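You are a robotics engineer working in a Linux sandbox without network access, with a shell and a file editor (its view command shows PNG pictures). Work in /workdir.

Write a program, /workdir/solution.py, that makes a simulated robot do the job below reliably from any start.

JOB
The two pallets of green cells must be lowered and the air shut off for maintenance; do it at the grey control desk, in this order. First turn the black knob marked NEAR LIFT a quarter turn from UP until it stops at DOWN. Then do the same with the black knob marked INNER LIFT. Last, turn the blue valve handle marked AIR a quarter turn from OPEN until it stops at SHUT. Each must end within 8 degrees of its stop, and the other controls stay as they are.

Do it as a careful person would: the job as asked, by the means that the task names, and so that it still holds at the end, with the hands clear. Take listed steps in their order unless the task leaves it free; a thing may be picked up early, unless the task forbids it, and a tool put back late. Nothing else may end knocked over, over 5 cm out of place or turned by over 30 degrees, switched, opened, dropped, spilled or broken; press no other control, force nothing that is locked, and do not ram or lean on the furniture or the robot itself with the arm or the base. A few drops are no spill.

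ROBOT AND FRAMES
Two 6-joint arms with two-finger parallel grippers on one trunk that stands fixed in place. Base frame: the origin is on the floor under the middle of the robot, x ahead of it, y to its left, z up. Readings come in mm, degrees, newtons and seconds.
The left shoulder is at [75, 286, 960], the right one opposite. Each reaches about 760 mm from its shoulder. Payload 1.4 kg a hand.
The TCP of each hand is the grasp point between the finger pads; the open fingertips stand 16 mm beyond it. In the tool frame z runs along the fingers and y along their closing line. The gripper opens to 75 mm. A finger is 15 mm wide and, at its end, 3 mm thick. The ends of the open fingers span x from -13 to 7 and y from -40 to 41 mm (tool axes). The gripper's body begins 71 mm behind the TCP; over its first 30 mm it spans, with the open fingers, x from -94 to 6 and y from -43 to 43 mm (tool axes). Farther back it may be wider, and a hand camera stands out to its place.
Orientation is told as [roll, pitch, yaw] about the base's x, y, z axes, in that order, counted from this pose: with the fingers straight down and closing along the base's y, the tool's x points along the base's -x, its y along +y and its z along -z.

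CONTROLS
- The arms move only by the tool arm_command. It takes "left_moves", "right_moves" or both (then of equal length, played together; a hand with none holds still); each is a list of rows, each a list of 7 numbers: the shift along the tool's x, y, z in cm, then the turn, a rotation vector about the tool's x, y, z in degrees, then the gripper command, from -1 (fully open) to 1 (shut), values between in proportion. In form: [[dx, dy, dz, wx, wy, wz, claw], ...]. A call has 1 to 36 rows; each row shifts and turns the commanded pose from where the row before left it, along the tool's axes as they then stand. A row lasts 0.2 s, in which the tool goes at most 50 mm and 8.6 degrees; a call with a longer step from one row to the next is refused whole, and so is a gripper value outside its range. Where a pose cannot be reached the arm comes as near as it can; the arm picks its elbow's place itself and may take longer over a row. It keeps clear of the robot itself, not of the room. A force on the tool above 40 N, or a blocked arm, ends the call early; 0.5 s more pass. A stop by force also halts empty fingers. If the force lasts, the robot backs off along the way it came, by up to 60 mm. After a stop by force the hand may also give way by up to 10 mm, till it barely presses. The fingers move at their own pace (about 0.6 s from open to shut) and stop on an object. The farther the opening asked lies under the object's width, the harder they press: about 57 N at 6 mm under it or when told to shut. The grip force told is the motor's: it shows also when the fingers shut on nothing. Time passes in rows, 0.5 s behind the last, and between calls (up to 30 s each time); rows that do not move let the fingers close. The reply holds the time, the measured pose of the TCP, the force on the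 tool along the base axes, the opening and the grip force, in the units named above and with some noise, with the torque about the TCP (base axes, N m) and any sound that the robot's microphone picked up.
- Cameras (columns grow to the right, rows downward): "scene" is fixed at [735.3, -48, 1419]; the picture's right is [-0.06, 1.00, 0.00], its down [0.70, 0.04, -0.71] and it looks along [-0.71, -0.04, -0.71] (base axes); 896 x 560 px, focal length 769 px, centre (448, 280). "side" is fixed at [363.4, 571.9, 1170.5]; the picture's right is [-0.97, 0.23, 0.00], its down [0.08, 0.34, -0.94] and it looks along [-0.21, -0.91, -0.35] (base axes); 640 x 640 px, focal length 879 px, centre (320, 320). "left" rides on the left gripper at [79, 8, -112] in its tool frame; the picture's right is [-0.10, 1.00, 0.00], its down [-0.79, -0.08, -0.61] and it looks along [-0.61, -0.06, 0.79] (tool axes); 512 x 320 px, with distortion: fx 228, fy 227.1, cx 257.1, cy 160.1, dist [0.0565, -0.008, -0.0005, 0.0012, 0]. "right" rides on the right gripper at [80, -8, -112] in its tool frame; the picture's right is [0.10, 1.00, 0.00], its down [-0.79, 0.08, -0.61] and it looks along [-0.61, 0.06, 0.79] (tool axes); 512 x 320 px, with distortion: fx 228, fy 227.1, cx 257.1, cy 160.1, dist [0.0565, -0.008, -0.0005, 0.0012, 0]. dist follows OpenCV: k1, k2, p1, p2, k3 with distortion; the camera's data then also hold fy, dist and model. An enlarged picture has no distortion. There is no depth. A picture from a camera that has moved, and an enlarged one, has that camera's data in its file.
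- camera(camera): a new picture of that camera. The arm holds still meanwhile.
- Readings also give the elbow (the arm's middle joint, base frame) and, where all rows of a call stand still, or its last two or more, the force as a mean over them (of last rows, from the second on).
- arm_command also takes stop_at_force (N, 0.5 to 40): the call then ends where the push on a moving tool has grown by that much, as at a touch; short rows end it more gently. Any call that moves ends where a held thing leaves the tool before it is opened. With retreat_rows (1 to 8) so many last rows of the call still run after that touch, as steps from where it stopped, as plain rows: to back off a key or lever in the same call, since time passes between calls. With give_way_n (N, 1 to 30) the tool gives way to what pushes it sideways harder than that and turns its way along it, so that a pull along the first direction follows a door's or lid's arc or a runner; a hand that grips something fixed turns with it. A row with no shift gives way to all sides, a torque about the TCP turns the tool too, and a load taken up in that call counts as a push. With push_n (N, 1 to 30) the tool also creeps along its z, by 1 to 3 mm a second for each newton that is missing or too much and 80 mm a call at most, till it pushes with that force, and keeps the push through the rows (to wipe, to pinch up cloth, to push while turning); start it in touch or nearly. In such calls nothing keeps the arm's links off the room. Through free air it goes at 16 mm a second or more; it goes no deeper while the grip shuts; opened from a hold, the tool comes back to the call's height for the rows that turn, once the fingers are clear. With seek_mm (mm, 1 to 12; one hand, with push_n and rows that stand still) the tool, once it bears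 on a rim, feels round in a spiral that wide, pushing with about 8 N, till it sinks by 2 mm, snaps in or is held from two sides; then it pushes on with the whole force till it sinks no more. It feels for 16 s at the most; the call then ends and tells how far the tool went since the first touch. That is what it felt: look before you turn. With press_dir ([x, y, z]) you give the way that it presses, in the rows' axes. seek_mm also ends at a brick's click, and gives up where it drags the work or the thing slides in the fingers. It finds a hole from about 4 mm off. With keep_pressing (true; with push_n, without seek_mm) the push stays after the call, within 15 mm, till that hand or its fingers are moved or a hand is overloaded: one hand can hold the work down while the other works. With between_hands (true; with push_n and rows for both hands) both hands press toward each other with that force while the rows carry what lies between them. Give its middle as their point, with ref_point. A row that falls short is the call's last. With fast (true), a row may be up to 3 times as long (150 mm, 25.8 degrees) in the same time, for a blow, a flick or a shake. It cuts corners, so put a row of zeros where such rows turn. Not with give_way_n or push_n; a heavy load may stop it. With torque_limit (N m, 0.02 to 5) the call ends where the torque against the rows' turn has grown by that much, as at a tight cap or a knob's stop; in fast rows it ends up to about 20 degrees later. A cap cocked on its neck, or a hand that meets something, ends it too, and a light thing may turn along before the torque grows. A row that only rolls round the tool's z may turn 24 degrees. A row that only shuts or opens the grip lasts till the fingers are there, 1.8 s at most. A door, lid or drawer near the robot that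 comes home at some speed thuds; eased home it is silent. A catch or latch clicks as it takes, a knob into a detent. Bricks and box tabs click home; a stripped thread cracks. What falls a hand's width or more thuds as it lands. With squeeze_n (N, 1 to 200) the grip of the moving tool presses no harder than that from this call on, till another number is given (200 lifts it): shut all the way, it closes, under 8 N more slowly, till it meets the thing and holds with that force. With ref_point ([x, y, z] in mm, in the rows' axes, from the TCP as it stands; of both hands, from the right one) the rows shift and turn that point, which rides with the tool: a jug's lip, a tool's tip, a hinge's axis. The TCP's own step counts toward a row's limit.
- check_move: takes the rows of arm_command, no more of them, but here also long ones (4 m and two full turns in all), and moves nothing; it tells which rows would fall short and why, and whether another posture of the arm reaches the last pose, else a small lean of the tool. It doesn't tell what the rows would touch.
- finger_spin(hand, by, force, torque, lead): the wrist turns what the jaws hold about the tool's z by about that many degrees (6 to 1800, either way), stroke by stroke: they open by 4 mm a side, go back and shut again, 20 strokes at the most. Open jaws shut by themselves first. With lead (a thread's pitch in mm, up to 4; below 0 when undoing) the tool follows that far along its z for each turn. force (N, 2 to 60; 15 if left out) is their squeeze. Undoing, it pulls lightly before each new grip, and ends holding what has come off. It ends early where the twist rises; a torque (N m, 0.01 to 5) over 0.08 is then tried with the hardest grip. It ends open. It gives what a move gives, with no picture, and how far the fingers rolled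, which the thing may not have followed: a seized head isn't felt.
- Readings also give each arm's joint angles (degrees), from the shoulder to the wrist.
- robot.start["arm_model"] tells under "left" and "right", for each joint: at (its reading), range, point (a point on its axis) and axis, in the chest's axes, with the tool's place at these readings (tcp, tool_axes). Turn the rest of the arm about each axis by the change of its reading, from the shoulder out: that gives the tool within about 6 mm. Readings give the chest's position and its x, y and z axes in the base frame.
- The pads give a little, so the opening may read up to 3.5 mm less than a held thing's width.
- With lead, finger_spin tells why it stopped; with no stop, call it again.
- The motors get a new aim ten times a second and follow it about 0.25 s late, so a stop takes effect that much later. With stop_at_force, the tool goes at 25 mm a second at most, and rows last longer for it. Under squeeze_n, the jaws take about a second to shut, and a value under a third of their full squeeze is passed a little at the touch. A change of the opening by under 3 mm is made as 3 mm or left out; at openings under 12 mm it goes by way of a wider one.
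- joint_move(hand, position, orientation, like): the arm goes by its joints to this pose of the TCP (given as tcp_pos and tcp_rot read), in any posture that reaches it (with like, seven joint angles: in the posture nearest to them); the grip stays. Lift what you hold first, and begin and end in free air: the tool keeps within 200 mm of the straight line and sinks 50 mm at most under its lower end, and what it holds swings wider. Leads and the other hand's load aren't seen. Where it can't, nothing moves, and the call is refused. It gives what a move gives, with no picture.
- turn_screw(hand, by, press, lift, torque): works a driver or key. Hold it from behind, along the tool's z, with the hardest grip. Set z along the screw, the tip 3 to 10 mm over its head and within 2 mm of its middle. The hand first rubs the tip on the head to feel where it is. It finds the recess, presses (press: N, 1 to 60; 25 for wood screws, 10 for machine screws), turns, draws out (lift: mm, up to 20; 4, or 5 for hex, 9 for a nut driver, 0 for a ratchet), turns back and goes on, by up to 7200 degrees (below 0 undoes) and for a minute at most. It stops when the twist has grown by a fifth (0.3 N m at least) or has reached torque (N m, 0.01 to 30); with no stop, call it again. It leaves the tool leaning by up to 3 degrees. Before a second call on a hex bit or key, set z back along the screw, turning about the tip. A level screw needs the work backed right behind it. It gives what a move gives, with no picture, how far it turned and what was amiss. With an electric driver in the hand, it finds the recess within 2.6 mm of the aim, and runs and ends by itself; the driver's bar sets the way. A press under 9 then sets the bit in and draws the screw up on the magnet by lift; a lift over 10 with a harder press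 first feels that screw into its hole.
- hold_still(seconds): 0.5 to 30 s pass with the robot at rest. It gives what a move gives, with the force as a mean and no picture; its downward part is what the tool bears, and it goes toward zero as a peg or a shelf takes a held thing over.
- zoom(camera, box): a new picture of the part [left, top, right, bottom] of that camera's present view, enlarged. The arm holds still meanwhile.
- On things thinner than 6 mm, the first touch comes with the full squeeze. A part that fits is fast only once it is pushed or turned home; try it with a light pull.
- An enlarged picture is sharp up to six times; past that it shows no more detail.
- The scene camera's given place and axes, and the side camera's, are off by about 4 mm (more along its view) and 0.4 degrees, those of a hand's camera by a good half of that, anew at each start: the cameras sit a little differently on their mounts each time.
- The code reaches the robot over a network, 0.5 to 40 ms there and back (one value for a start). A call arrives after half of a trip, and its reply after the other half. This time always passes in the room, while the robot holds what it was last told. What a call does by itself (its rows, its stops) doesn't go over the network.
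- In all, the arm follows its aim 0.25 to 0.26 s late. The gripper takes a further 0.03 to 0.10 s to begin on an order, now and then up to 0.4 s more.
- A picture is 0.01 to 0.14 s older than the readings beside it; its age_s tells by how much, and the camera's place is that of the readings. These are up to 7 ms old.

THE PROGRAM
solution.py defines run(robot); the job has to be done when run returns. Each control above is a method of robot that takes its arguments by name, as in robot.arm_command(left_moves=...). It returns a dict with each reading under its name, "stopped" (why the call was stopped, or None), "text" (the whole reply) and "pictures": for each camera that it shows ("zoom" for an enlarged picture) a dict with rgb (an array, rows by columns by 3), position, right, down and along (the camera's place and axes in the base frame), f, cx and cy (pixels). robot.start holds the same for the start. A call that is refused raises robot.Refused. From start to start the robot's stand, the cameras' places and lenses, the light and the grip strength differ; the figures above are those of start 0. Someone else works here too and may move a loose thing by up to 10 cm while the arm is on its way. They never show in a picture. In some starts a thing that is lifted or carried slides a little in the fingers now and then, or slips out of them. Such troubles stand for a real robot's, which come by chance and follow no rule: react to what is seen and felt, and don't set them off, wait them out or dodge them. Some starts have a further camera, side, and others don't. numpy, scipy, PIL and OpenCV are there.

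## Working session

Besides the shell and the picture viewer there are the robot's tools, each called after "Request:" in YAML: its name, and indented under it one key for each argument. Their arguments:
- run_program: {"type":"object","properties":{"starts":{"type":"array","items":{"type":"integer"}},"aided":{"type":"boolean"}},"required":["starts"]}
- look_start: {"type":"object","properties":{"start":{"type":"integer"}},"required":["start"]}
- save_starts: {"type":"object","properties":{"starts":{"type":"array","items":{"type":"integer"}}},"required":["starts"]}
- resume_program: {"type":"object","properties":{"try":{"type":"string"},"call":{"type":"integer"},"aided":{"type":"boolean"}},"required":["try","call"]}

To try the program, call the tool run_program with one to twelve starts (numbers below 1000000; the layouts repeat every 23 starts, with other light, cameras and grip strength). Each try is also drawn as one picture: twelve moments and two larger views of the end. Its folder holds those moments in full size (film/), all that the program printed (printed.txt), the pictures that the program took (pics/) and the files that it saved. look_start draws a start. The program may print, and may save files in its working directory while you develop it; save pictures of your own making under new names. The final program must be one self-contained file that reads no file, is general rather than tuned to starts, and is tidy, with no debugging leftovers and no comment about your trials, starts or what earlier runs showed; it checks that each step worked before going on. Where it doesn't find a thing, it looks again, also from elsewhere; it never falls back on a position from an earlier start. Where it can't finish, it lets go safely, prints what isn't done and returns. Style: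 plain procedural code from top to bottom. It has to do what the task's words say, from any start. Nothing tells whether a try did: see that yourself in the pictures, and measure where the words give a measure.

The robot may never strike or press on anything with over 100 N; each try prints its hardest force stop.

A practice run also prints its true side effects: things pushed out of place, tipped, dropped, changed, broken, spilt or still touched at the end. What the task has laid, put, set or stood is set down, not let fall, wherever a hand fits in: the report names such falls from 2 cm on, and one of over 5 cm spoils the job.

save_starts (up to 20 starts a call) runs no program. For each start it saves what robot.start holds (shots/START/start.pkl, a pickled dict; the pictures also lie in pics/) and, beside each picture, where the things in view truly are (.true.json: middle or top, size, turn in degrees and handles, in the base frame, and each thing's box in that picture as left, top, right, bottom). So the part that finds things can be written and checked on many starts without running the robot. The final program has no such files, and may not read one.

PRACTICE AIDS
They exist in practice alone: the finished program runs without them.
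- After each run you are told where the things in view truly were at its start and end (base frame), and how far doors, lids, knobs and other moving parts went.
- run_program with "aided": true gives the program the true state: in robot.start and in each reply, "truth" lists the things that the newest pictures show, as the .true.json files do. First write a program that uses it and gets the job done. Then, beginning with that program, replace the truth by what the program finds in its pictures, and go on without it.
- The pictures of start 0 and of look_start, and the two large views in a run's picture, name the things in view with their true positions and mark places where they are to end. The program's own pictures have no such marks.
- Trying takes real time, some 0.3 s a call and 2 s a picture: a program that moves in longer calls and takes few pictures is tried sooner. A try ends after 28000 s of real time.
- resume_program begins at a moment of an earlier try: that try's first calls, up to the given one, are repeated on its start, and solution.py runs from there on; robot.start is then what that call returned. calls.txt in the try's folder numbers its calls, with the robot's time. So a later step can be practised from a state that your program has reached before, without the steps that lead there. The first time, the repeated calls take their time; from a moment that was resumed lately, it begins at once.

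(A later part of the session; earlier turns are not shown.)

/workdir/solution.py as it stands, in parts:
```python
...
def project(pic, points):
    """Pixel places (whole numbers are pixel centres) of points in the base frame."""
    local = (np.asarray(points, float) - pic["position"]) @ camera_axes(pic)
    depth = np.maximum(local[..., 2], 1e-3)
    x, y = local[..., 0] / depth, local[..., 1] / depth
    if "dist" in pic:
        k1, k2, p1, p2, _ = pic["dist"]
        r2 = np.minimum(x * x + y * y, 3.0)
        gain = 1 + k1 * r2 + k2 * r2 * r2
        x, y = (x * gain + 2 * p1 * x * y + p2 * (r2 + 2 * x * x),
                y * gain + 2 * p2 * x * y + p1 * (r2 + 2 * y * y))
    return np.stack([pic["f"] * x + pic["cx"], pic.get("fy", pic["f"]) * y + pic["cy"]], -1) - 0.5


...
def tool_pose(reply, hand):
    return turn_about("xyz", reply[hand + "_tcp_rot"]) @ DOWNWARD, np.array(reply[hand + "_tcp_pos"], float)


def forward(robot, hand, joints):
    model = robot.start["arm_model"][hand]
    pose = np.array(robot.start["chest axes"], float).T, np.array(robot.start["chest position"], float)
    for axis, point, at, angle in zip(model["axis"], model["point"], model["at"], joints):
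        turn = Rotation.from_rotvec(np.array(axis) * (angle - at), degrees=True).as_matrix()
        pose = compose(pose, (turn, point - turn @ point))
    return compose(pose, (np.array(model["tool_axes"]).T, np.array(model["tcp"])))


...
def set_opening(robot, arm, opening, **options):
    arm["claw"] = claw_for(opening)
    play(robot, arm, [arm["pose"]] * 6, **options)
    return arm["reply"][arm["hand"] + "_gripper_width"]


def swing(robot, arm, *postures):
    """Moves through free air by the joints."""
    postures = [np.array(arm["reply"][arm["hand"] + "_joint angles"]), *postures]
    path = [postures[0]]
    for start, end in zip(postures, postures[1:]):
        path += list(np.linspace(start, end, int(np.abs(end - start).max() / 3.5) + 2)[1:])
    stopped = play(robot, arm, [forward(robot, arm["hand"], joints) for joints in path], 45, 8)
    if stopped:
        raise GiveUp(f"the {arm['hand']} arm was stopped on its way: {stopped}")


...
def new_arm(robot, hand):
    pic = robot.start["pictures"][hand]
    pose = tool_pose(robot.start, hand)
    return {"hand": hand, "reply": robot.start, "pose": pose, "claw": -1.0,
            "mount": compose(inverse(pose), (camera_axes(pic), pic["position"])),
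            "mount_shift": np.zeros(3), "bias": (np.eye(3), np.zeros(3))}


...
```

View /workdir/pics/z.png

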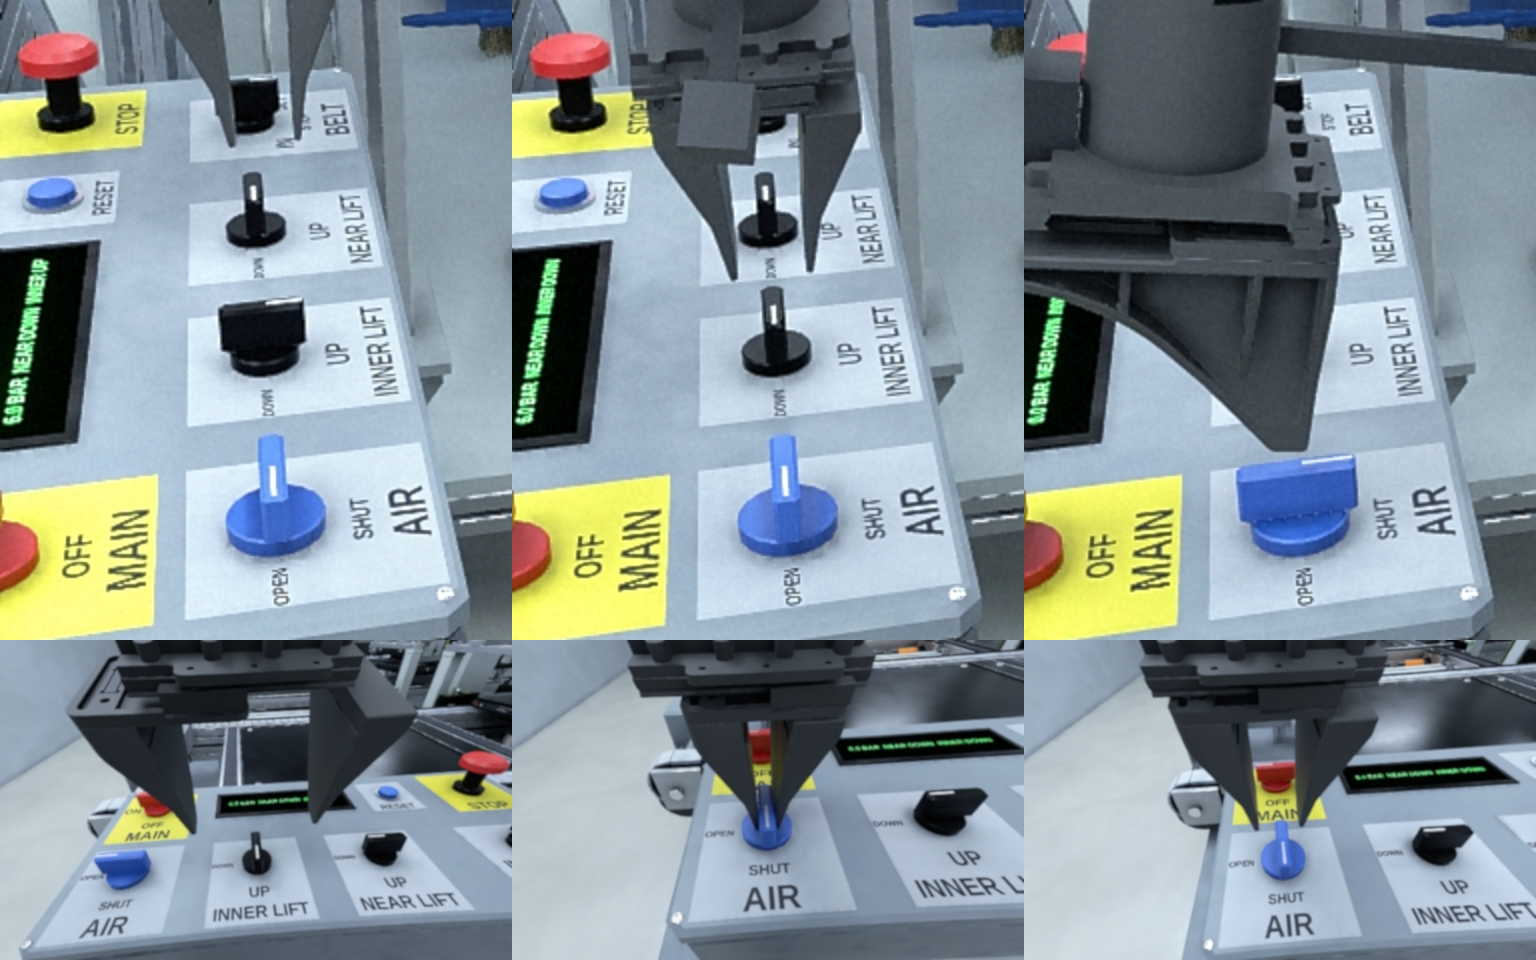

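```bash
cd /workdir; cat > main.py <<'E'
"""Lowers both lifts and shuts off the air at the grey control desk.

The desk is found by fitting a drawing of its face to the pictures. The same fit, in a hand's
camera, tells where that hand truly is, so every grip is aimed by sight. The plates' names are
read, each handle is turned until its stop is felt, and its white line is then measured.
A pose is a pair (axes, place); lengths are in mm and angles in degrees.
"""
import itertools

import cv2
import numpy as np
from scipy.ndimage import map_coordinates
from scipy.optimize import least_squares
from scipy.spatial.transform import Rotation

# The desk's face, measured from the foot of the valve: x away from the operator, y to the left, z up.
PLATES = [  # near x, far x, right y, left y, colour
    (-55, 30, -42.5, 42.5, "pale"),
    (-55, 30, -157.5, -72.5, "pale"),
    (-55, 30, -272.5, -187.5, "pale"),
    (-55, 30, -407.5, -322.5, "pale"),
    (64.5, 124.5, -320, -260, "pale"),
    (40, 125, -42.5, 42.5, "yellow"),
    (54.5, 134.5, -430, -350, "yellow"),
    (70, 120, -240, -70, "dark"),
]
CONTROLS = [("blue", (0, 0, 12)), ("black", (0, -115, 12)), ("black", (0, -230, 12)), ("black", (0, -365, 12)),
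            ("red", (95, 0, 12)), ("blue", (95, -290, 8)), ("red", (95, -390, 42))]
FRONT_ROW = [place[1] for _, place in CONTROLS if place[0] == 0]
NAMES = ["AIR", "INNER LIFT", "NEAR LIFT", "BELT"]
BAR_TOP = 26.0

# Name, the way its white line points at first and at the stop (from the desk's x), and the stop's mark.
JOB = [("NEAR LIFT", 180, 90, "DOWN"), ("INNER LIFT", 180, 90, "DOWN"), ("AIR", 90, 180, "SHUT")]
AT_STOP = 4.0

DOWNWARD = np.diag([-1.0, 1.0, -1.0])          # the tool's axes with the fingers straight down
WRIST = np.array([-44.0, 0.0, -200.0])         # middle of the wrist in the tool frame
FINGERTIP = np.array([6.5, 1.3, 15.5])         # the corner that the camera sees, y from the pad's face
RAISED = np.array([0.0, -20, 0, 85, 75, 90, 0])
FULL_OPENING, WORK_OPENING = 75.0, 40.0
GRIP_HEIGHT, HOVER_HEIGHT = 12.0, 55.0         # of the fingertips over the desk's face


class Setback(Exception):
    """A step did not work."""


# ---------------------------------------------------------------- geometry

def turn_about(axes, degrees):
    return Rotation.from_euler(axes, degrees, degrees=True).as_matrix()


def turn_by(vector):
    return Rotation.from_rotvec(vector, degrees=True).as_matrix()


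def turn_between(a, b):
    return Rotation.from_matrix(a.T @ b).as_rotvec(degrees=True)


def compose(a, b):
    return a[0] @ b[0], a[0] @ b[1] + a[1]


def inverse(pose):
    return pose[0].T, -pose[0].T @ pose[1]


def carry(pose, points):
    return np.asarray(points, float) @ pose[0].T + pose[1]


def camera_pose(pic):
    axes = np.column_stack([pic["right"], pic["down"], pic["along"]])
    return Rotation.from_matrix(axes).as_matrix(), np.array(pic["position"], float)


def project(pic, points):
    """Where points of the base frame show in a picture; whole numbers are pixel centres."""
    local = carry(inverse(camera_pose(pic)), points)
    depth = np.maximum(local[..., 2], 1e-3)
    x, y = local[..., 0] / depth, local[..., 1] / depth
    if "dist" in pic:
        k1, k2, p1, p2, _ = pic["dist"]
        r2 = np.minimum(x * x + y * y, 3.0)
        gain = 1 + k1 * r2 + k2 * r2 * r2
        x, y = (x * gain + 2 * p1 * x * y + p2 * (r2 + 2 * x * x),
                y * gain + 2 * p2 * x * y + p1 * (r2 + 2 * y * y))
    return np.stack([pic["f"] * x + pic["cx"], pic.get("fy", pic["f"]) * y + pic["cy"]], -1) - 0.5


def sight_line(pic, pixel):
    lens = np.array([[pic["f"], 0, pic["cx"]], [0, pic.get("fy", pic["f"]), pic["cy"]], [0, 0, 1]], float)
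    distortion = np.array(pic.get("dist", np.zeros(5)), float)
    x, y = cv2.undistortPoints(np.array([[pixel]], float) + 0.5, lens, distortion)[0, 0]
    return camera_pose(pic)[0] @ [x, y, 1]


def sample(image, pixels):
    return map_coordinates(image, [pixels[..., 1], pixels[..., 0]], order=1, cval=np.nan)


# ---------------------------------------------------------------- finding the desk in a picture

def plate_outlines():
    """Points on the plates' outlines, the way inward at each, and its plate's colour."""
    points, inward, colours = [], [], []
    for near, far, right, left, colour in PLATES:
        for x in np.arange(near + 5, far - 4, 4.0):
            points += [(x, right, 0), (x, left, 0)]
            inward += [(0, 1, 0), (0, -1, 0)]
        for y in np.arange(right + 5, left - 4, 4.0):
            points += [(near, y, 0), (far, y, 0)]
            inward += [(1, 0, 0), (-1, 0, 0)]
        colours += [colour] * (len(points) - len(colours))
    return np.array(points, float), np.array(inward, float), np.array(colours)


OUTLINE, INWARD, OUTLINE_COLOUR = plate_outlines()


def find_blobs(pic):
    """Colour and middle of each compact blue, red or black patch."""
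    rgb = cv2.GaussianBlur(pic["rgb"].astype(np.float32), (0, 0), 1.0)
    red, green, blue = np.moveaxis(rgb / (rgb.mean((0, 1)) + 1) * rgb.mean(), 2, 0)
    grey = rgb.mean(2).astype(np.uint8)
    masks = {"blue": (blue > 1.6 * red + 10) & (blue > 1.25 * green),
             "red": (red > 1.7 * green + 10) & (red > 1.7 * blue + 10),
             "black": grey < 0.4 * cv2.medianBlur(grey, 61)}
    blobs = []
    for colour, mask in masks.items():
        mask = cv2.morphologyEx(mask.astype(np.uint8), cv2.MORPH_CLOSE, np.ones((3, 3), np.uint8))
        mask = cv2.morphologyEx(mask, cv2.MORPH_OPEN, np.ones((5, 5), np.uint8))
        _, _, stats, middles = cv2.connectedComponentsWithStats(mask)
        compact = [(area, middle) for (_, _, w, h, area), middle in zip(stats[1:], middles[1:])
                   if 50 < area < 6000 and area > 0.45 * w * h and max(w, h) < 2.2 * min(w, h)]
        compact.sort(key=lambda blob: -blob[0])
        blobs += [(colour, middle) for _, middle in compact[:12]]
    return blobs


def guess_desks(pic):
    """Level poses of the desk that put two controls on two blobs; those that explain the most blobs."""
    blobs = find_blobs(pic)
    lines = [sight_line(pic, middle) for _, middle in blobs]
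    middles = np.array([middle for _, middle in blobs])
    places = np.array([place for _, place in CONTROLS], float)
    alike = np.array([[kind == colour for colour, _ in blobs] for kind, _ in CONTROLS], bool)
    matches = [(places[control], lines[blob] / -lines[blob][2])
               for control, blob in zip(*np.nonzero(alike)) if lines[blob][2] < -0.1]
    guesses = []
    for (a, line_a), (b, line_b) in itertools.combinations(matches, 2):
        span, seen_span = complex(*(b - a)[:2]), complex(*(line_b - line_a)[:2])
        if not span or not seen_span:
            continue
        drop, yaw = abs(span / seen_span), np.angle(seen_span / span, deg=True)
        if abs(yaw) > 60 or not 80 < drop < 1500:
            continue
        axes = turn_about("z", yaw)
        desk = axes, pic["position"] + drop * (line_a + line_b) / 2 - axes @ (a + b) / 2
        gaps = np.linalg.norm(project(pic, carry(desk, places))[:, None] - middles, axis=2)
        guesses.append((np.exp(-(np.where(alike, gaps, 1e3).min(1) / 15) ** 2).sum(), desk))
    guesses.sort(key=lambda guess: -guess[0])
    return [desk for _, desk in guesses[:8]]


def match_edges(pic, layers, desk, reach):
    """For each outline point: its pixel, the way inward there, and how far that way the edge shows (or nan)."""
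    pixels = project(pic, carry(desk, OUTLINE))
    along = project(pic, carry(desk, OUTLINE + np.cross(INWARD, [0, 0, 1]))) - pixels
    along /= np.linalg.norm(along, axis=1, keepdims=True) + 1e-9
    across = project(pic, carry(desk, OUTLINE + INWARD)) - pixels
    across -= along * (across * along).sum(1, keepdims=True)
    across /= np.linalg.norm(across, axis=1, keepdims=True) + 1e-9

    offsets = np.arange(-reach - 3, reach + 3.1, 0.5)
    probes = (pixels[:, None, None] + offsets[:, None, None] * across[:, None, None]
              + np.array([-1.5, 0, 1.5])[:, None] * along[:, None, None])
    bright, yellow = (sample(layer, probes).mean(2) for layer in layers)
    colour = OUTLINE_COLOUR[:, None]
    signal = np.where(colour == "yellow", yellow, np.where(colour == "dark", -bright, bright))
    slope = signal[:, 8:-4] - signal[:, 4:-8]
    step = signal[:, 12:] - signal[:, :-12]

    # An edge counts if it has its plate's contrast and the bare desk lies outside it, not a finger or a knob.
    least, most = np.where(colour == "pale", 0.06, 0.4), np.where(colour == "pale", 0.5, 9.0)
    desk_level = np.nanpercentile(np.r_[bright[:, 2 * reach], 0], 75)
    edge = (step > least) & (step < most) & (slope > 0.3 * least) & (bright[:, :-12] > desk_level - 0.55)
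    edge[:, 1:-1] &= (slope[:, 1:-1] >= slope[:, :-2]) & (slope[:, 1:-1] > slope[:, 2:])
    edge[:, [0, -1]] = False
    best = np.where(edge, slope, -1).argmax(1).clip(1, slope.shape[1] - 2)
    before, peak, after = (slope[np.arange(len(best)), best + k] for k in (-1, 0, 1))
    shift = offsets[best + 6] + 0.25 * (before - after) / np.minimum(before - 2 * peak + after, -1e-9)
    return pixels, across, np.where(edge.any(1), shift, np.nan)


def fit_desk(pic, layers, desk):
    """Draws a guessed pose of the desk onto the picture's edges; gives it and how many outline points agree."""
    for reach in (12, 8, 5, 3, 2, 2):
        pixels, across, shift = match_edges(pic, layers, desk, reach)
        found = np.isfinite(shift)
        if found.sum() < 30:
            return desk, 0
        points, pixels, across, shift = carry(desk, OUTLINE[found]), pixels[found], across[found], shift[found]
        middle = points.mean(0)
        nudges = [*np.eye(3), *(np.cross(axis, points - middle) * np.radians(1) for axis in np.eye(3))]
        effect = np.stack([((project(pic, points + nudge / 10) - pixels) * across).sum(1) * 10 for nudge in nudges], 1)
        left_over = shift
        for width in np.geomspace(reach, max(reach / 6, 0.4), 8):
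            weighted = effect.T / (1 + (left_over / width) ** 2) ** 2
            change = np.linalg.solve(weighted @ effect + 0.05 * np.eye(6), weighted @ shift)
            left_over = shift - effect @ change
        turn = turn_by(change[3:])
        desk = compose((turn, middle + change[:3] - turn @ middle), desk)
    return desk, int((np.abs(left_over) < 0.8).sum())


def find_desks(pic, enough, guesses=()):
    """Poses of the desk that enough outline points bear out, the best first."""
    rgb = np.log(cv2.GaussianBlur(pic["rgb"].astype(np.float32), (0, 0), 0.7) + 8)
    layers = rgb.mean(2), rgb[..., :2].mean(2) - rgb[..., 2]
    fits = [fit_desk(pic, layers, guess) for guess in [*guesses, *guess_desks(pic)]]
    fits.sort(key=lambda fit: -fit[1])
    return [desk for desk, agree in fits if agree >= enough and desk[0][2, 2] > np.cos(np.radians(15))]


# ---------------------------------------------------------------- reading enlarged pictures

def word_shape(ink):
    """A line of print, cropped, brought to a common size and scaled for correlation."""
    left, top, width, height = cv2.boundingRect((ink > 0.5).astype(np.uint8))
    shape = cv2.resize(ink[top:top + height, left:left + width], (150, 20), interpolation=cv2.INTER_AREA)
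    shape = cv2.GaussianBlur(shape, (0, 0), 2.0, sigmaY=1.5)
    return (shape - shape.mean()) / (np.linalg.norm(shape - shape.mean()) + 1e-9)


def name_scores(pic, seen, foot_y):
    x, y = np.meshgrid(np.arange(-37.5, -54, -0.2), foot_y + np.arange(40.5, -40.5, -0.2), indexing="ij")
    strip = sample(pic["rgb"].mean(2), project(pic, carry(seen, np.stack([x, y, 0 * x], -1))))
    if np.isnan(strip).any():
        return np.zeros(len(NAMES))
    black, paper = np.percentile(strip, [3, 80])
    if black > 0.75 * paper:
        return np.zeros(len(NAMES))
    printed = word_shape(np.clip((paper - strip) / (paper - black), 0, 1))
    drawn = [cv2.putText(np.zeros((90, 500), np.uint8), name, (10, 70), cv2.FONT_HERSHEY_SIMPLEX, 2, 1, 6)
             for name in NAMES]
    return np.array([(word_shape(word.astype(float)) * printed).sum() for word in drawn])


def read_name(pic, seen, foot_y):
    """The name on a plate of the front row, or None where it cannot be told."""
    scores = name_scores(pic, seen, foot_y)
    second, best = np.sort(scores)[-2:]
    return NAMES[scores.argmax()] if best > 0.4 and best > second + 0.12 else None


def read_pointer(pic, seen, foot_y):
    """The way that the white line on a handle points, or None where it does not show."""
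    light = np.log(cv2.GaussianBlur(pic["rgb"][..., 0].astype(np.float32), (0, 0), 1.0) + 20)
    angles = np.arange(-45, 315, 0.5)
    ahead = np.stack([np.cos(np.radians(angles)), np.sin(np.radians(angles)), 0 * angles], 1)[:, None, None]
    points = (ahead * np.arange(4, 15.6, 0.5)[:, None] + [0, foot_y, BAR_TOP]
              + np.cross([0, 0, 1], ahead) * np.arange(-4, 4.01, 0.2)[:, None, None])
    strips = sample(light, project(pic, carry(seen, points)))
    line = (strips[:, 7:-13] + strips[:, 10:-10] + strips[:, 13:-7]) / 3
    ridge = np.nan_to_num(line - np.maximum(strips[:, :-20], strips[:, 20:]))
    score = (np.percentile(ridge, 25, axis=2) + ridge.mean(2)) / 2
    if score.max() < 0.25:
        return None
    weights = np.maximum(score - 0.85 * score.max(), 0).sum(1)
    weights[np.abs(angles - angles[score.max(1).argmax()]) > 12] = 0
    return float(np.average(angles, weights=weights))


def find_fingertip(pic, expected):
    """The top of the dark finger that rises from below before a light ground, or None."""
    grey = cv2.GaussianBlur(pic["rgb"].mean(2).astype(np.float32), (0, 0), 1.2)
    column, row = np.round(project(pic, expected)).astype(int)
    if not (80 <= column < grey.shape[1] and 40 <= row < grey.shape[0] - 100):
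        return None
    ground = np.median(grey[:row, column - 80:column + 80])
    _, parts = cv2.connectedComponents((grey < 0.65 * ground).astype(np.uint8))
    below = parts[row + 60:row + 100, column - 80:column + 80]
    if not below.any():
        return None
    rows, columns = np.nonzero(parts == np.bincount(below[below > 0]).argmax())
    return np.array([columns[rows <= rows.min() + 4].mean(), rows.min() - 0.5])


# ---------------------------------------------------------------- the arms

def read_pose(reply, hand):
    return turn_about("xyz", reply[hand + "_tcp_rot"]) @ DOWNWARD, np.array(reply[hand + "_tcp_pos"], float)


def new_arm(robot, hand):
    """What is known of an arm. Its bias is the turn, and the wrist's shift, from the pose as read to the true one."""
    pose = read_pose(robot.start, hand)
    return {"hand": hand, "pose": pose, "joints": np.array(robot.start[hand + "_joint angles"], float),
            "width": robot.start[hand + "_gripper_width"], "opening": FULL_OPENING, "at_desk": False,
            "mount": compose(inverse(pose), camera_pose(robot.start["pictures"][hand])),
            "mount_error": np.zeros(3), "calibrated": False, "bias": (np.eye(3), np.zeros(3))}


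def as_read(arm, desk, pose):
    """The reading at which the hand truly has this pose over the desk."""
    axes, place = compose(desk, pose)
    read_axes = arm["bias"][0].T @ axes
    return read_axes, place + (axes - read_axes) @ WRIST - arm["bias"][1]


def over_desk(arm, desk):
    """The pose that the hand truly has over the desk."""
    read_axes, place = arm["pose"]
    axes = arm["bias"][0] @ read_axes
    return compose(inverse(desk), (axes, place + (read_axes - axes) @ WRIST + arm["bias"][1]))


def grip_pose(foot_y, pointer, lean, height, back=0.0):
    """The tool astride a handle's bar, its camera at the pointer's end and its wrist leaning that way."""
    heading = turn_about("z", pointer - 180)
    axes = heading @ DOWNWARD @ turn_about("y", -lean)
    return axes, np.array([0, foot_y, height + 8]) - axes @ [0, 0, 8] - heading @ [back, 0, 0]


def pose_of_joints(robot, hand, joints):
    model = robot.start["arm_model"][hand]
    pose = np.array(robot.start["chest axes"], float).T, np.array(robot.start["chest position"], float)
    for axis, point, at, angle in zip(model["axis"], model["point"], model["at"], joints):
        turn = turn_by(np.array(axis) * (angle - at))
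        pose = compose(pose, (turn, point - turn @ point))
    return compose(pose, (np.array(model["tool_axes"]).T, np.array(model["tcp"])))


def joints_for_pose(robot, hand, pose):
    """Joint angles for a pose, and the degrees they have to spare from their ends and from a stretched elbow."""
    low, high = np.array(robot.start["arm_model"][hand]["range"], float).T
    moving = high > low

    def miss(angles):
        axes, place = pose_of_joints(robot, hand, np.insert(angles, 2, 0))
        return np.r_[place - pose[1], 3 * turn_between(axes, pose[0])]

    fit = least_squares(miss, [30, 35, 85, 55, 90, 0], bounds=(low[moving], high[moving]), xtol=1e-4)
    joints = np.insert(fit.x, 2, 0)
    spare = min(np.minimum(joints - low, high - joints)[moving].min(), joints[3] - 25)
    return joints, spare if np.linalg.norm(fit.fun) < 2 else -np.inf


def play(robot, arm, poses, step_mm=30.0, step_degrees=7.0, **options):
    """Moves the hand by the steps between these poses as read; tells why it was stopped, if it was."""
    hand, claw, rows = arm["hand"], 1 - 2 * arm["opening"] / FULL_OPENING, []
    for (axes, start), (end_axes, end) in zip(poses, poses[1:]):
        turn = turn_between(axes, end_axes)
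        count = int(max(np.linalg.norm(end - start) / step_mm, np.linalg.norm(turn) / step_degrees)) + 1
        for k in range(count):
            shift_cm = (end - start) @ axes @ turn_by(turn * k / count) / count / 10
            rows.append([*shift_cm.tolist(), *(turn / count).tolist(), claw])
    for first in range(0, len(rows), 36):
        reply = robot.arm_command(**{hand + "_moves": rows[first:first + 36]}, **options)
        arm.update(pose=read_pose(reply, hand), joints=np.array(reply[hand + "_joint angles"], float),
                   width=reply[hand + "_gripper_width"])
        if reply["stopped"]:
            return reply["stopped"]
    return None


def move(robot, arm, poses, *steps, **options):
    stopped = play(robot, arm, poses, *steps, **options)
    if stopped:
        raise Setback(f"the {arm['hand']} arm was stopped ({stopped})")


def set_opening(robot, arm, opening, **options):
    arm["opening"] = opening
    play(robot, arm, [arm["pose"]] * 7, **options)


def swing(robot, arm, *postures):
    """Moves through free air by the joints."""
    postures = [arm["joints"], *postures]
    path = postures[:1]
    for start, end in zip(postures, postures[1:]):
        path += list(np.linspace(start, end, int(np.abs(end - start).max() / 3.5) + 2)[1:])
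    move(robot, arm, [pose_of_joints(robot, arm["hand"], joints) for joints in path], 45, 8)
    if np.abs(arm["joints"] - postures[-1]).max() > 15:
        raise Setback(f"the {arm['hand']} arm did not get where it was sent")


def park(robot, arm):
    """Raises the hand higher than the post beside the desk, and only then brings it before its shoulder."""
    if np.abs(arm["joints"] - RAISED).max() > 6:
        swing(robot, arm, np.r_[arm["joints"][0], RAISED[1:6], arm["joints"][6]], RAISED)
    arm["at_desk"] = False


def make_way(robot, arm):
    """Parks an arm, unless it already stands swung out to its own side."""
    if arm["joints"][0] > -20:
        park(robot, arm)


def fly_to(robot, arm, desk, pose):
    """Brings the hand to a pose in the free air over the desk."""
    joints, spare = joints_for_pose(robot, arm["hand"], as_read(arm, desk, pose))
    if spare == -np.inf:
        raise Setback(f"a place over the desk is out of the {arm['hand']} arm's reach")
    if not arm["at_desk"]:
        park(robot, arm)
    arm["at_desk"] = True
    swing(robot, arm, joints)


def let_go(robot, arm):
    """Opens the fingers and lifts them straight off the handle."""
    set_opening(robot, arm, WORK_OPENING)
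    if arm["width"] < WORK_OPENING - 8:
        set_opening(robot, arm, WORK_OPENING)
    axes, place = arm["pose"]
    play(robot, arm, [(axes, place), (axes, place + [0, 0, HOVER_HEIGHT - GRIP_HEIGHT + 5])], 12)


# ---------------------------------------------------------------- looking with a hand's camera

def hand_picture(robot, arm, box=None):
    if box is None:
        pic = robot.camera(camera=arm["hand"])["pictures"][arm["hand"]]
    else:
        pic = robot.zoom(camera=arm["hand"], box=box)["pictures"]["zoom"]
    arm["pose"] = compose(camera_pose(pic), inverse(arm["mount"]))
    return {**pic, "position": pic["position"] + arm["pose"][0] @ arm["mount_error"]}


def close_up(robot, arm, pic, points):
    """An enlarged picture of the part of pic that holds these points."""
    pixels, size = project(pic, points), np.array(pic["rgb"].shape[1::-1])
    half = size * np.clip(((np.ptp(pixels, axis=0) + 30) / size).max(), 3 / 16, 1) / 2
    middle = np.clip((pixels.min(0) + pixels.max(0)) / 2, half, size - half)
    return hand_picture(robot, arm, [int(edge) for edge in (*(middle - half), *(middle + half))])


def sight_desk(robot, arm, desk):
    """Finds the desk with the hand's camera and so renews the arm's bias. Gives the picture and the desk as seen."""
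    for _ in range(2):
        pic = hand_picture(robot, arm)
        read_axes, read_place = arm["pose"]
        expected = compose(arm["pose"], inverse(over_desk(arm, desk)))
        for seen in find_desks(pic, 100, [expected]):
            axes, place = compose(desk, compose(inverse(seen), arm["pose"]))
            wrist_shift = place - read_place + (axes - read_axes) @ WRIST
            if np.linalg.norm(wrist_shift) < 60 and np.linalg.norm(turn_between(read_axes, axes)) < 20:
                arm["bias"] = axes @ read_axes.T, wrist_shift
                return pic, seen
    raise Setback(f"the {arm['hand']} camera does not show the desk clearly")


def measure_mount(robot, arm):
    """Corrects the camera's given place on the hand so that the open fingertips show where they are."""
    pic, views = hand_picture(robot, arm), []
    for side in (-1, 1):
        corner = (FINGERTIP + [0, arm["width"] / 2, 0]) * [1, side, 1]
        zoom = close_up(robot, arm, pic, carry(arm["pose"], [corner]))
        tip = carry(arm["pose"], corner)
        views.append((zoom, tip, find_fingertip(zoom, tip)))
    if any(pixel is None for _, _, pixel in views):
        return False
    fit = least_squares(lambda shift: np.concatenate([project(zoom, tip - shift) - pixel for zoom, tip, pixel in views]),
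                        np.zeros(3))
    if np.abs(fit.fun).max() > 4 or np.linalg.norm(fit.x) > 18:
        return False
    arm["mount_error"] = arm["mount_error"] + fit.x @ arm["pose"][0]
    return True


def calibrate_camera(robot, arm, desk, foot_y, lean):
    """Holds the open fingers before bare parts of the desk's face until their tips have been measured."""
    back = HOVER_HEIGHT * np.tan(np.radians(30 + lean)) - 10
    arm["opening"] = FULL_OPENING
    fly_to(robot, arm, desk, grip_pose(foot_y, 180, lean, HOVER_HEIGHT + 20, back))
    for further in (0, 20, -15):
        sight_desk(robot, arm, desk)
        pose = grip_pose(foot_y, 180, lean, HOVER_HEIGHT, back + further)
        move(robot, arm, [arm["pose"], as_read(arm, desk, pose)])
        if measure_mount(robot, arm):
            arm["calibrated"] = True
            return
    raise Setback(f"the {arm['hand']} camera does not show the fingertips clearly")


def look_at_name(robot, arm, view, foot_y):
    corners = [(x, foot_y + y, 0) for x in (-55, -36) for y in (-42, 42)]
    return read_name(close_up(robot, arm, view[0], carry(view[1], corners)), view[1], foot_y)


def look_at_pointer(robot, arm, view, foot_y):
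    corners = [(x, foot_y + y, BAR_TOP) for x in (-20, 20) for y in (-20, 20)]
    return read_pointer(close_up(robot, arm, view[0], carry(view[1], corners)), view[1], foot_y)


def survey(robot, arm, desk, look, feet, enough):
    """Looks at these places of the front row from one place after another, until what is found is enough."""
    found = {}
    for foot_y, pointer, height, back in ((-110, 180, 100, 80), (-110, 155, 100, 90), (-40, 170, 120, 70)):
        try:
            fly_to(robot, arm, desk, grip_pose(foot_y, pointer, 10, height, back))
            view = sight_desk(robot, arm, desk)
        except Setback as setback:
            print(f"Looking from elsewhere: {setback}.")
            continue
        for foot in feet:
            if found.get(foot) is None and not enough(found):
                found[foot] = look(robot, arm, view, foot)
        if enough(found):
            break
    return found


# ---------------------------------------------------------------- the job

def levelled(seen, about):
    """The level pose of the desk nearest to a seen one, turned about a point."""
    axes = turn_about("z", np.degrees(np.arctan2(seen[0][1, 0], seen[0][0, 0])))
    return axes, about + axes @ seen[0].T @ (seen[1] - about)


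def locate_desk(robot, arm):
    """The desk's pose in the base frame: from a fixed camera, or else from a hand's camera in several places."""
    for camera in ("scene", "side"):
        if camera in robot.start["pictures"]:
            for seen in find_desks(robot.camera(camera=camera)["pictures"][camera], 220):
                return levelled(seen, carry(seen, OUTLINE.mean(0)))
    park(robot, arm)
    for heading in (40, 15, 60, -10):
        swing(robot, arm, np.array([heading, 10, 0, 85, 80, 90, heading], float))
        for seen in find_desks(hand_picture(robot, arm), 220):
            return levelled(seen, carry(arm["pose"], WRIST))
    raise Setback("the control desk was not found")


def read_plates(robot, arm, desk):
    """Where along the front row each control of the job is, by the names on the plates."""
    wanted = [name for name, *_ in JOB]
    names = survey(robot, arm, desk, look_at_name, FRONT_ROW, lambda found: set(wanted) <= set(found.values()))
    for name in wanted:
        if list(names.values()).count(name) != 1:
            raise Setback(f"the plate marked {name} could not be told from the others")
    return {name: foot_y for foot_y, name in names.items()}


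def choose_grip(robot, arms, desk, foot_y):
    """The arm and the lean that make the quarter turn with room in every joint; the left arm if it can."""
    options = []
    for hand, leans in (("left", (10, 15, 20, 25)), ("right", (0, -5, -10, -15))):
        for lean in leans:
            poses = [grip_pose(foot_y, pointer, lean, height)
                     for pointer in (185, 135, 85) for height in (GRIP_HEIGHT, HOVER_HEIGHT)]
            spare = min(joints_for_pose(robot, hand, as_read(arms[hand], desk, pose))[1] for pose in poses)
            if spare >= 12:
                return arms[hand], lean
            options.append((spare, hand, lean))
    spare, hand, lean = max(options)
    if spare < 0:
        raise Setback("neither arm can make the turn")
    return arms[hand], lean


def steer_to(robot, arm, desk, pose, close, fair):
    """Leads the hand to a pose by sight until it is close; it has to end at least fairly near."""
    for _ in range(4):
        move(robot, arm, [arm["pose"], as_read(arm, desk, pose)], 8, stop_at_force=20)
        sight_desk(robot, arm, desk)
        axes, place = over_desk(arm, desk)
        miss = max(np.abs(place - pose[1]).max(), np.linalg.norm(turn_between(axes, pose[0])))
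        if miss <= close:
            return
    if miss > fair:
        raise Setback("the hand does not settle on the handle")


def turn_handle(robot, arm, desk, foot_y, lean, pointer, stop):
    """From hovering over the handle: grips its bar and turns it about its own axis until the stop is felt."""
    steer_to(robot, arm, desk, grip_pose(foot_y, pointer, lean, BAR_TOP + 12), 5, 8)
    steer_to(robot, arm, desk, grip_pose(foot_y, pointer, lean, GRIP_HEIGHT + 8), 4, 7)
    steer_to(robot, arm, desk, grip_pose(foot_y, pointer, lean, GRIP_HEIGHT), 2.5, 5)
    set_opening(robot, arm, 0, squeeze_n=35)
    if arm["width"] > 14:
        set_opening(robot, arm, 0)
    if not 4 < arm["width"] <= 14:
        raise Setback(f"the fingers do not hold the bar (opening {arm['width']:.0f} mm)")

    def arc(start, end):
        angles = np.linspace(start, end, int(abs(end - start) / 4) + 2)
        return [as_read(arm, desk, grip_pose(foot_y, angle, lean, GRIP_HEIGHT)) for angle in angles]

    way = np.sign(stop - pointer)
    nearly = stop - way * min(6, abs(stop - pointer))
    move(robot, arm, arc(pointer, nearly), torque_limit=0.8)
    play(robot, arm, arc(nearly, stop + way * 7), step_degrees=0.7, torque_limit=0.25)


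def set_control(robot, arms, desk, name, foot_y, pointer, stop):
    """Turns one control until its line is seen at the stop, trying anew after a setback."""
    arm, lean = choose_grip(robot, arms, desk, foot_y)
    for other in arms.values():
        if other is not arm:
            make_way(robot, other)
    strokes = setbacks = 0
    while setbacks < 4:
        try:
            if not arm["calibrated"]:
                calibrate_camera(robot, arm, desk, foot_y, lean)
            arm["opening"] = WORK_OPENING
            fly_to(robot, arm, desk, grip_pose(foot_y, pointer, lean, HOVER_HEIGHT + 5 * setbacks, 12 * setbacks))
            seen = look_at_pointer(robot, arm, sight_desk(robot, arm, desk), foot_y)
            if seen is None or not 80 < seen < 190:
                raise Setback("its white line does not show")
            pointer = seen
            if abs(pointer - stop) <= AT_STOP:
                return
            if strokes == 3:
                break
            try:
                turn_handle(robot, arm, desk, foot_y, lean, pointer, stop)
            finally:
                let_go(robot, arm)
            pointer, strokes = stop, strokes + 1
        except Setback as setback:
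            print(f"{name}: {setback}.")
            setbacks += 1
    raise Setback(f"{name} could not be brought to its stop")


def check_controls(robot, arm, desk, feet):
    """A last look at the job's controls; gives the names of those that are not seen at their stops."""
    places = [feet[name] for name, *_ in JOB]
    pointers = survey(robot, arm, desk, look_at_pointer, places,
                      lambda found: all(found.get(place) is not None for place in places))
    wrong = []
    for (name, _, stop, mark), place in zip(JOB, places):
        off = np.inf if pointers.get(place) is None else abs(pointers[place] - stop)
        if off < 8:
            print(f"{name} is at {mark}, {off:.1f} degrees from its stop.")
        else:
            wrong.append(name)
    return wrong


def run(robot):
    arms = {hand: new_arm(robot, hand) for hand in ("left", "right")}
    undone = [name for name, *_ in JOB]
    try:
        for arm in arms.values():
            make_way(robot, arm)
        desk = locate_desk(robot, arms["left"])
        feet = read_plates(robot, arms["left"], desk)
        for name, start, stop, _ in JOB:
            set_control(robot, arms, desk, name, feet[name], start, stop)
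            undone.remove(name)
        make_way(robot, arms["right"])
        undone = check_controls(robot, arms["left"], desk, feet)
    except (Setback, robot.Refused) as trouble:
        print(f"Stopping: {trouble}.")
    for arm in arms.values():
        try:
            make_way(robot, arm)
        except (Setback, robot.Refused) as trouble:
            print(f"Could not park: {trouble}.")
    print("Not done: " + ", ".join(undone) + "." if undone else "Both lifts are down and the air is shut off.")
E
cat > trace.py <<'E'


# ---- dev trace
np.set_printoptions(precision=1,suppress=True,linewidth=220)
_T=[]
def _p(*a): _T.append(' '.join(str(x) for x in a))
class _R:
    def __init__(s,r): s.r=r; s.start=r.start; s.Refused=r.Refused; s.fmax=0
    def camera(s,**k): return s.r.camera(**k)
    def zoom(s,**k): return s.r.zoom(**k)
    def arm_command(s,**k):
        r=s.r.arm_command(**k);h='left' if 'left_moves' in k else 'right'
        _p('cmd',h,r['clock'],len(k[h+'_moves']),{a:b for a,b in k.items() if 'moves' not in a} or '','F',r[h+'_contact_force'],r[h+'_wrist_torque'],'w',r[h+'_gripper_width'],'q',r[h+'_joint angles'],r['stopped'] or '',[l for l in r['text'].split('\n') if ':' not in l or 'heard' in l or 'short' in l] or '')
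        return r
def _wrap(name,f):
    g=globals()[name]
    def w(*a,**k):
        r=g(*a,**k);f(r,*a,**k);return r
    globals()[name]=w
_last={}
def _fd(r,pic,layers,desk): _last['n']=max(_last.get('n',0),r[1])
_wrap('fit_desk',_fd)
def _sd(r,robot,arm,desk):
    t=over_desk(arm,desk);_p('  sight',_last.pop('n'),t[1],Rotation.from_matrix(t[0]@DOWNWARD).as_euler('xyz',degrees=True),'bias',turn_between(np.eye(3),arm['bias'][0]),arm['bias'][1])
_wrap('sight_desk',_sd)
_wrap('locate_desk',lambda r,*a:_p('desk',_last.pop('n'),r[1],turn_between(np.eye(3),r[0])))
_wrap('measure_mount',lambda r,robot,arm:_p('mount',r,arm['hand'],arm['mount_error']@arm['mount'][0]))
_wrap('name_scores',lambda r,pic,seen,y:_p('names',y,r*100))
_wrap('read_pointer',lambda r,pic,seen,y:_p('pointer',y,r))
_wrap('choose_grip',lambda r,*a:_p('grip',a[-1],r[0]['hand'],r[1]))
_run=run
def run(robot):
    try: _run(_R(robot))
    finally: open('trace.txt','w').write('\n'.join(_T)+'\n')
E
cat main.py trace.py > solution.py; python3 -c "import solution"
```

```text
(no output)
```

Request:
run_program:
  starts: [4,213]

```text
start 4: the program ran to its end; ended at 134 s after 103 calls; force stops 0; side effects: none; picture: runs/009_start4/film.png
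truly, at the start (base frame, mm): near lift switch middle [365.0, -135.0, 812.0], turned to 0.0 degrees (shut 0.0, open 90.0); inner lift switch middle [365.0, -20.0, 812.0], turned to 0.0 degrees (shut 0.0, open 90.0); air valve middle [365.0, 95.0, 811.0], turned to 90.0 degrees (shut 0.0, open 90.0); belt switch middle [365.0, -270.0, 812.0], turned to 0.0 degrees (shut -60.0, open 60.0); reset button middle [460.0, -195.0, 805.0], slid to -0.0 (shut 0.0, open 4.0); emergency stop button middle [460.0, -295.0, 835.0], slid to 0.0 (shut 0.0, open 8.0); main switch middle [460.0, 95.0, 811.0], turned to 90.0 degrees (shut 0.0, open 90.0)
truly, at the end (base frame, mm): near lift switch middle [365.0, -135.0, 812.0], turned to 90.0 degrees (shut 0.0, open 90.0); inner lift switch middle [365.0, -20.0, 812.0], turned to 89.7 degrees (shut 0.0, open 90.0); air valve middle [365.0, 95.0, 811.0], turned to 0.4 degrees (shut 0.0, open 90.0); belt switch middle [365.0, -270.0, 812.0], turned to 0.0 degrees (shut -60.0, open 60.0); emergency stop button middle [460.0, -295.0, 835.0], slid to 0.0 (shut 0.0, open 8.0); reset button middle [460.0, -195.0, 805.0], slid to -0.0 (shut 0.0, open 4.0); main switch middle [460.0, 95.0, 811.0], turned to 90.0 degrees (shut 0.0, open 90.0)
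truly, parts that move: near lift switch turns from 0 (shut) to 90 (open) degrees: 0 at the start, 0 to 90 on the way, 90 at the end; inner lift switch turns from 0 (shut) to 90 (open) degrees: 0 at the start, 0 to 89.7 on the way, 89.7 at the end; air valve turns from 0 (shut) to 90 (open) degrees: 90 at the start, 0.4 to 90 on the way, 0.4 at the end; belt switch turns from -60 (shut) to 60 (open) degrees: 0 at the start, 0 to 0 on the way, 0 at the end; reset button slides from 0 (shut) to 4 (open) mm: -0 at the start, -0 to -0 on the way, -0 at the end; emergency stop button slides from 0 (shut) to 8 (open) mm: 0 at the start, 0 to 0 on the way, 0 at the end; main switch turns from 0 (shut) to 90 (open) degrees: 90 at the start, 90 to 90 on the way, 90 at the end
NEAR LIFT: the fingers do not hold the bar (opening 28 mm).
NEAR LIFT: the fingers do not hold the bar (opening 28 mm).
NEAR LIFT is at DOWN, 0.2 degrees from its stop.
INNER LIFT is at DOWN, 0.4 degrees from its stop.
AIR is at SHUT, 0.5 degrees from its stop.
Both lifts are down and the air is shut off.

start 213: the program ran to its end; ended at 122 s after 82 calls; force stops 0; side effects: none; picture: runs/009_start213/film.png
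truly, at the start (base frame, mm): near lift switch middle [365.0, -185.0, 812.0], turned to 0.0 degrees (shut 0.0, open 90.0); inner lift switch middle [365.0, -70.0, 812.0], turned to 0.0 degrees (shut 0.0, open 90.0); air valve middle [365.0, 45.0, 811.0], turned to 90.0 degrees (shut 0.0, open 90.0); main switch middle [460.0, 45.0, 811.0], turned to 90.0 degrees (shut 0.0, open 90.0); belt switch middle [365.0, -320.0, 812.0], turned to 0.0 degrees (shut -60.0, open 60.0); emergency stop button middle [460.0, -345.0, 835.0], slid to 0.0 (shut 0.0, open 8.0); reset button middle [460.0, -245.0, 805.0], slid to -0.0 (shut 0.0, open 4.0)
truly, at the end (base frame, mm): near lift switch middle [365.0, -185.0, 812.0], turned to 89.4 degrees (shut 0.0, open 90.0); inner lift switch middle [365.0, -70.0, 812.0], turned to 90.0 degrees (shut 0.0, open 90.0); air valve middle [365.0, 45.0, 811.0], turned to 0.5 degrees (shut 0.0, open 90.0); belt switch middle [365.0, -320.0, 812.0], turned to 0.0 degrees (shut -60.0, open 60.0); emergency stop button middle [460.0, -345.0, 835.0], slid to 0.0 (shut 0.0, open 8.0); reset button middle [460.0, -245.0, 805.0], slid to -0.0 (shut 0.0, open 4.0); main switch middle [460.0, 45.0, 811.0], turned to 90.0 degrees (shut 0.0, open 90.0)
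truly, parts that move: near lift switch turns from 0 (shut) to 90 (open) degrees: 0 at the start, 0 to 89.4 on the way, 89.4 at the end; inner lift switch turns from 0 (shut) to 90 (open) degrees: 0 at the start, 0 to 90 on the way, 90 at the end; air valve turns from 0 (shut) to 90 (open) degrees: 90 at the start, 0.5 to 90 on the way, 0.5 at the end; main switch turns from 0 (shut) to 90 (open) degrees: 90 at the start, 90 to 90 on the way, 90 at the end; belt switch turns from -60 (shut) to 60 (open) degrees: 0 at the start, 0 to 0 on the way, 0 at the end; emergency stop button slides from 0 (shut) to 8 (open) mm: 0 at the start, 0 to 0 on the way, 0 at the end; reset button slides from 0 (shut) to 4 (open) mm: -0 at the start, -0 to -0 on the way, -0 at the end
NEAR LIFT is at DOWN, 0.8 degrees from its stop.
INNER LIFT is at DOWN, 0.1 degrees from its stop.
AIR is at SHUT, 0.6 degrees from its stop.
Both lifts are down and the air is shut off.
```

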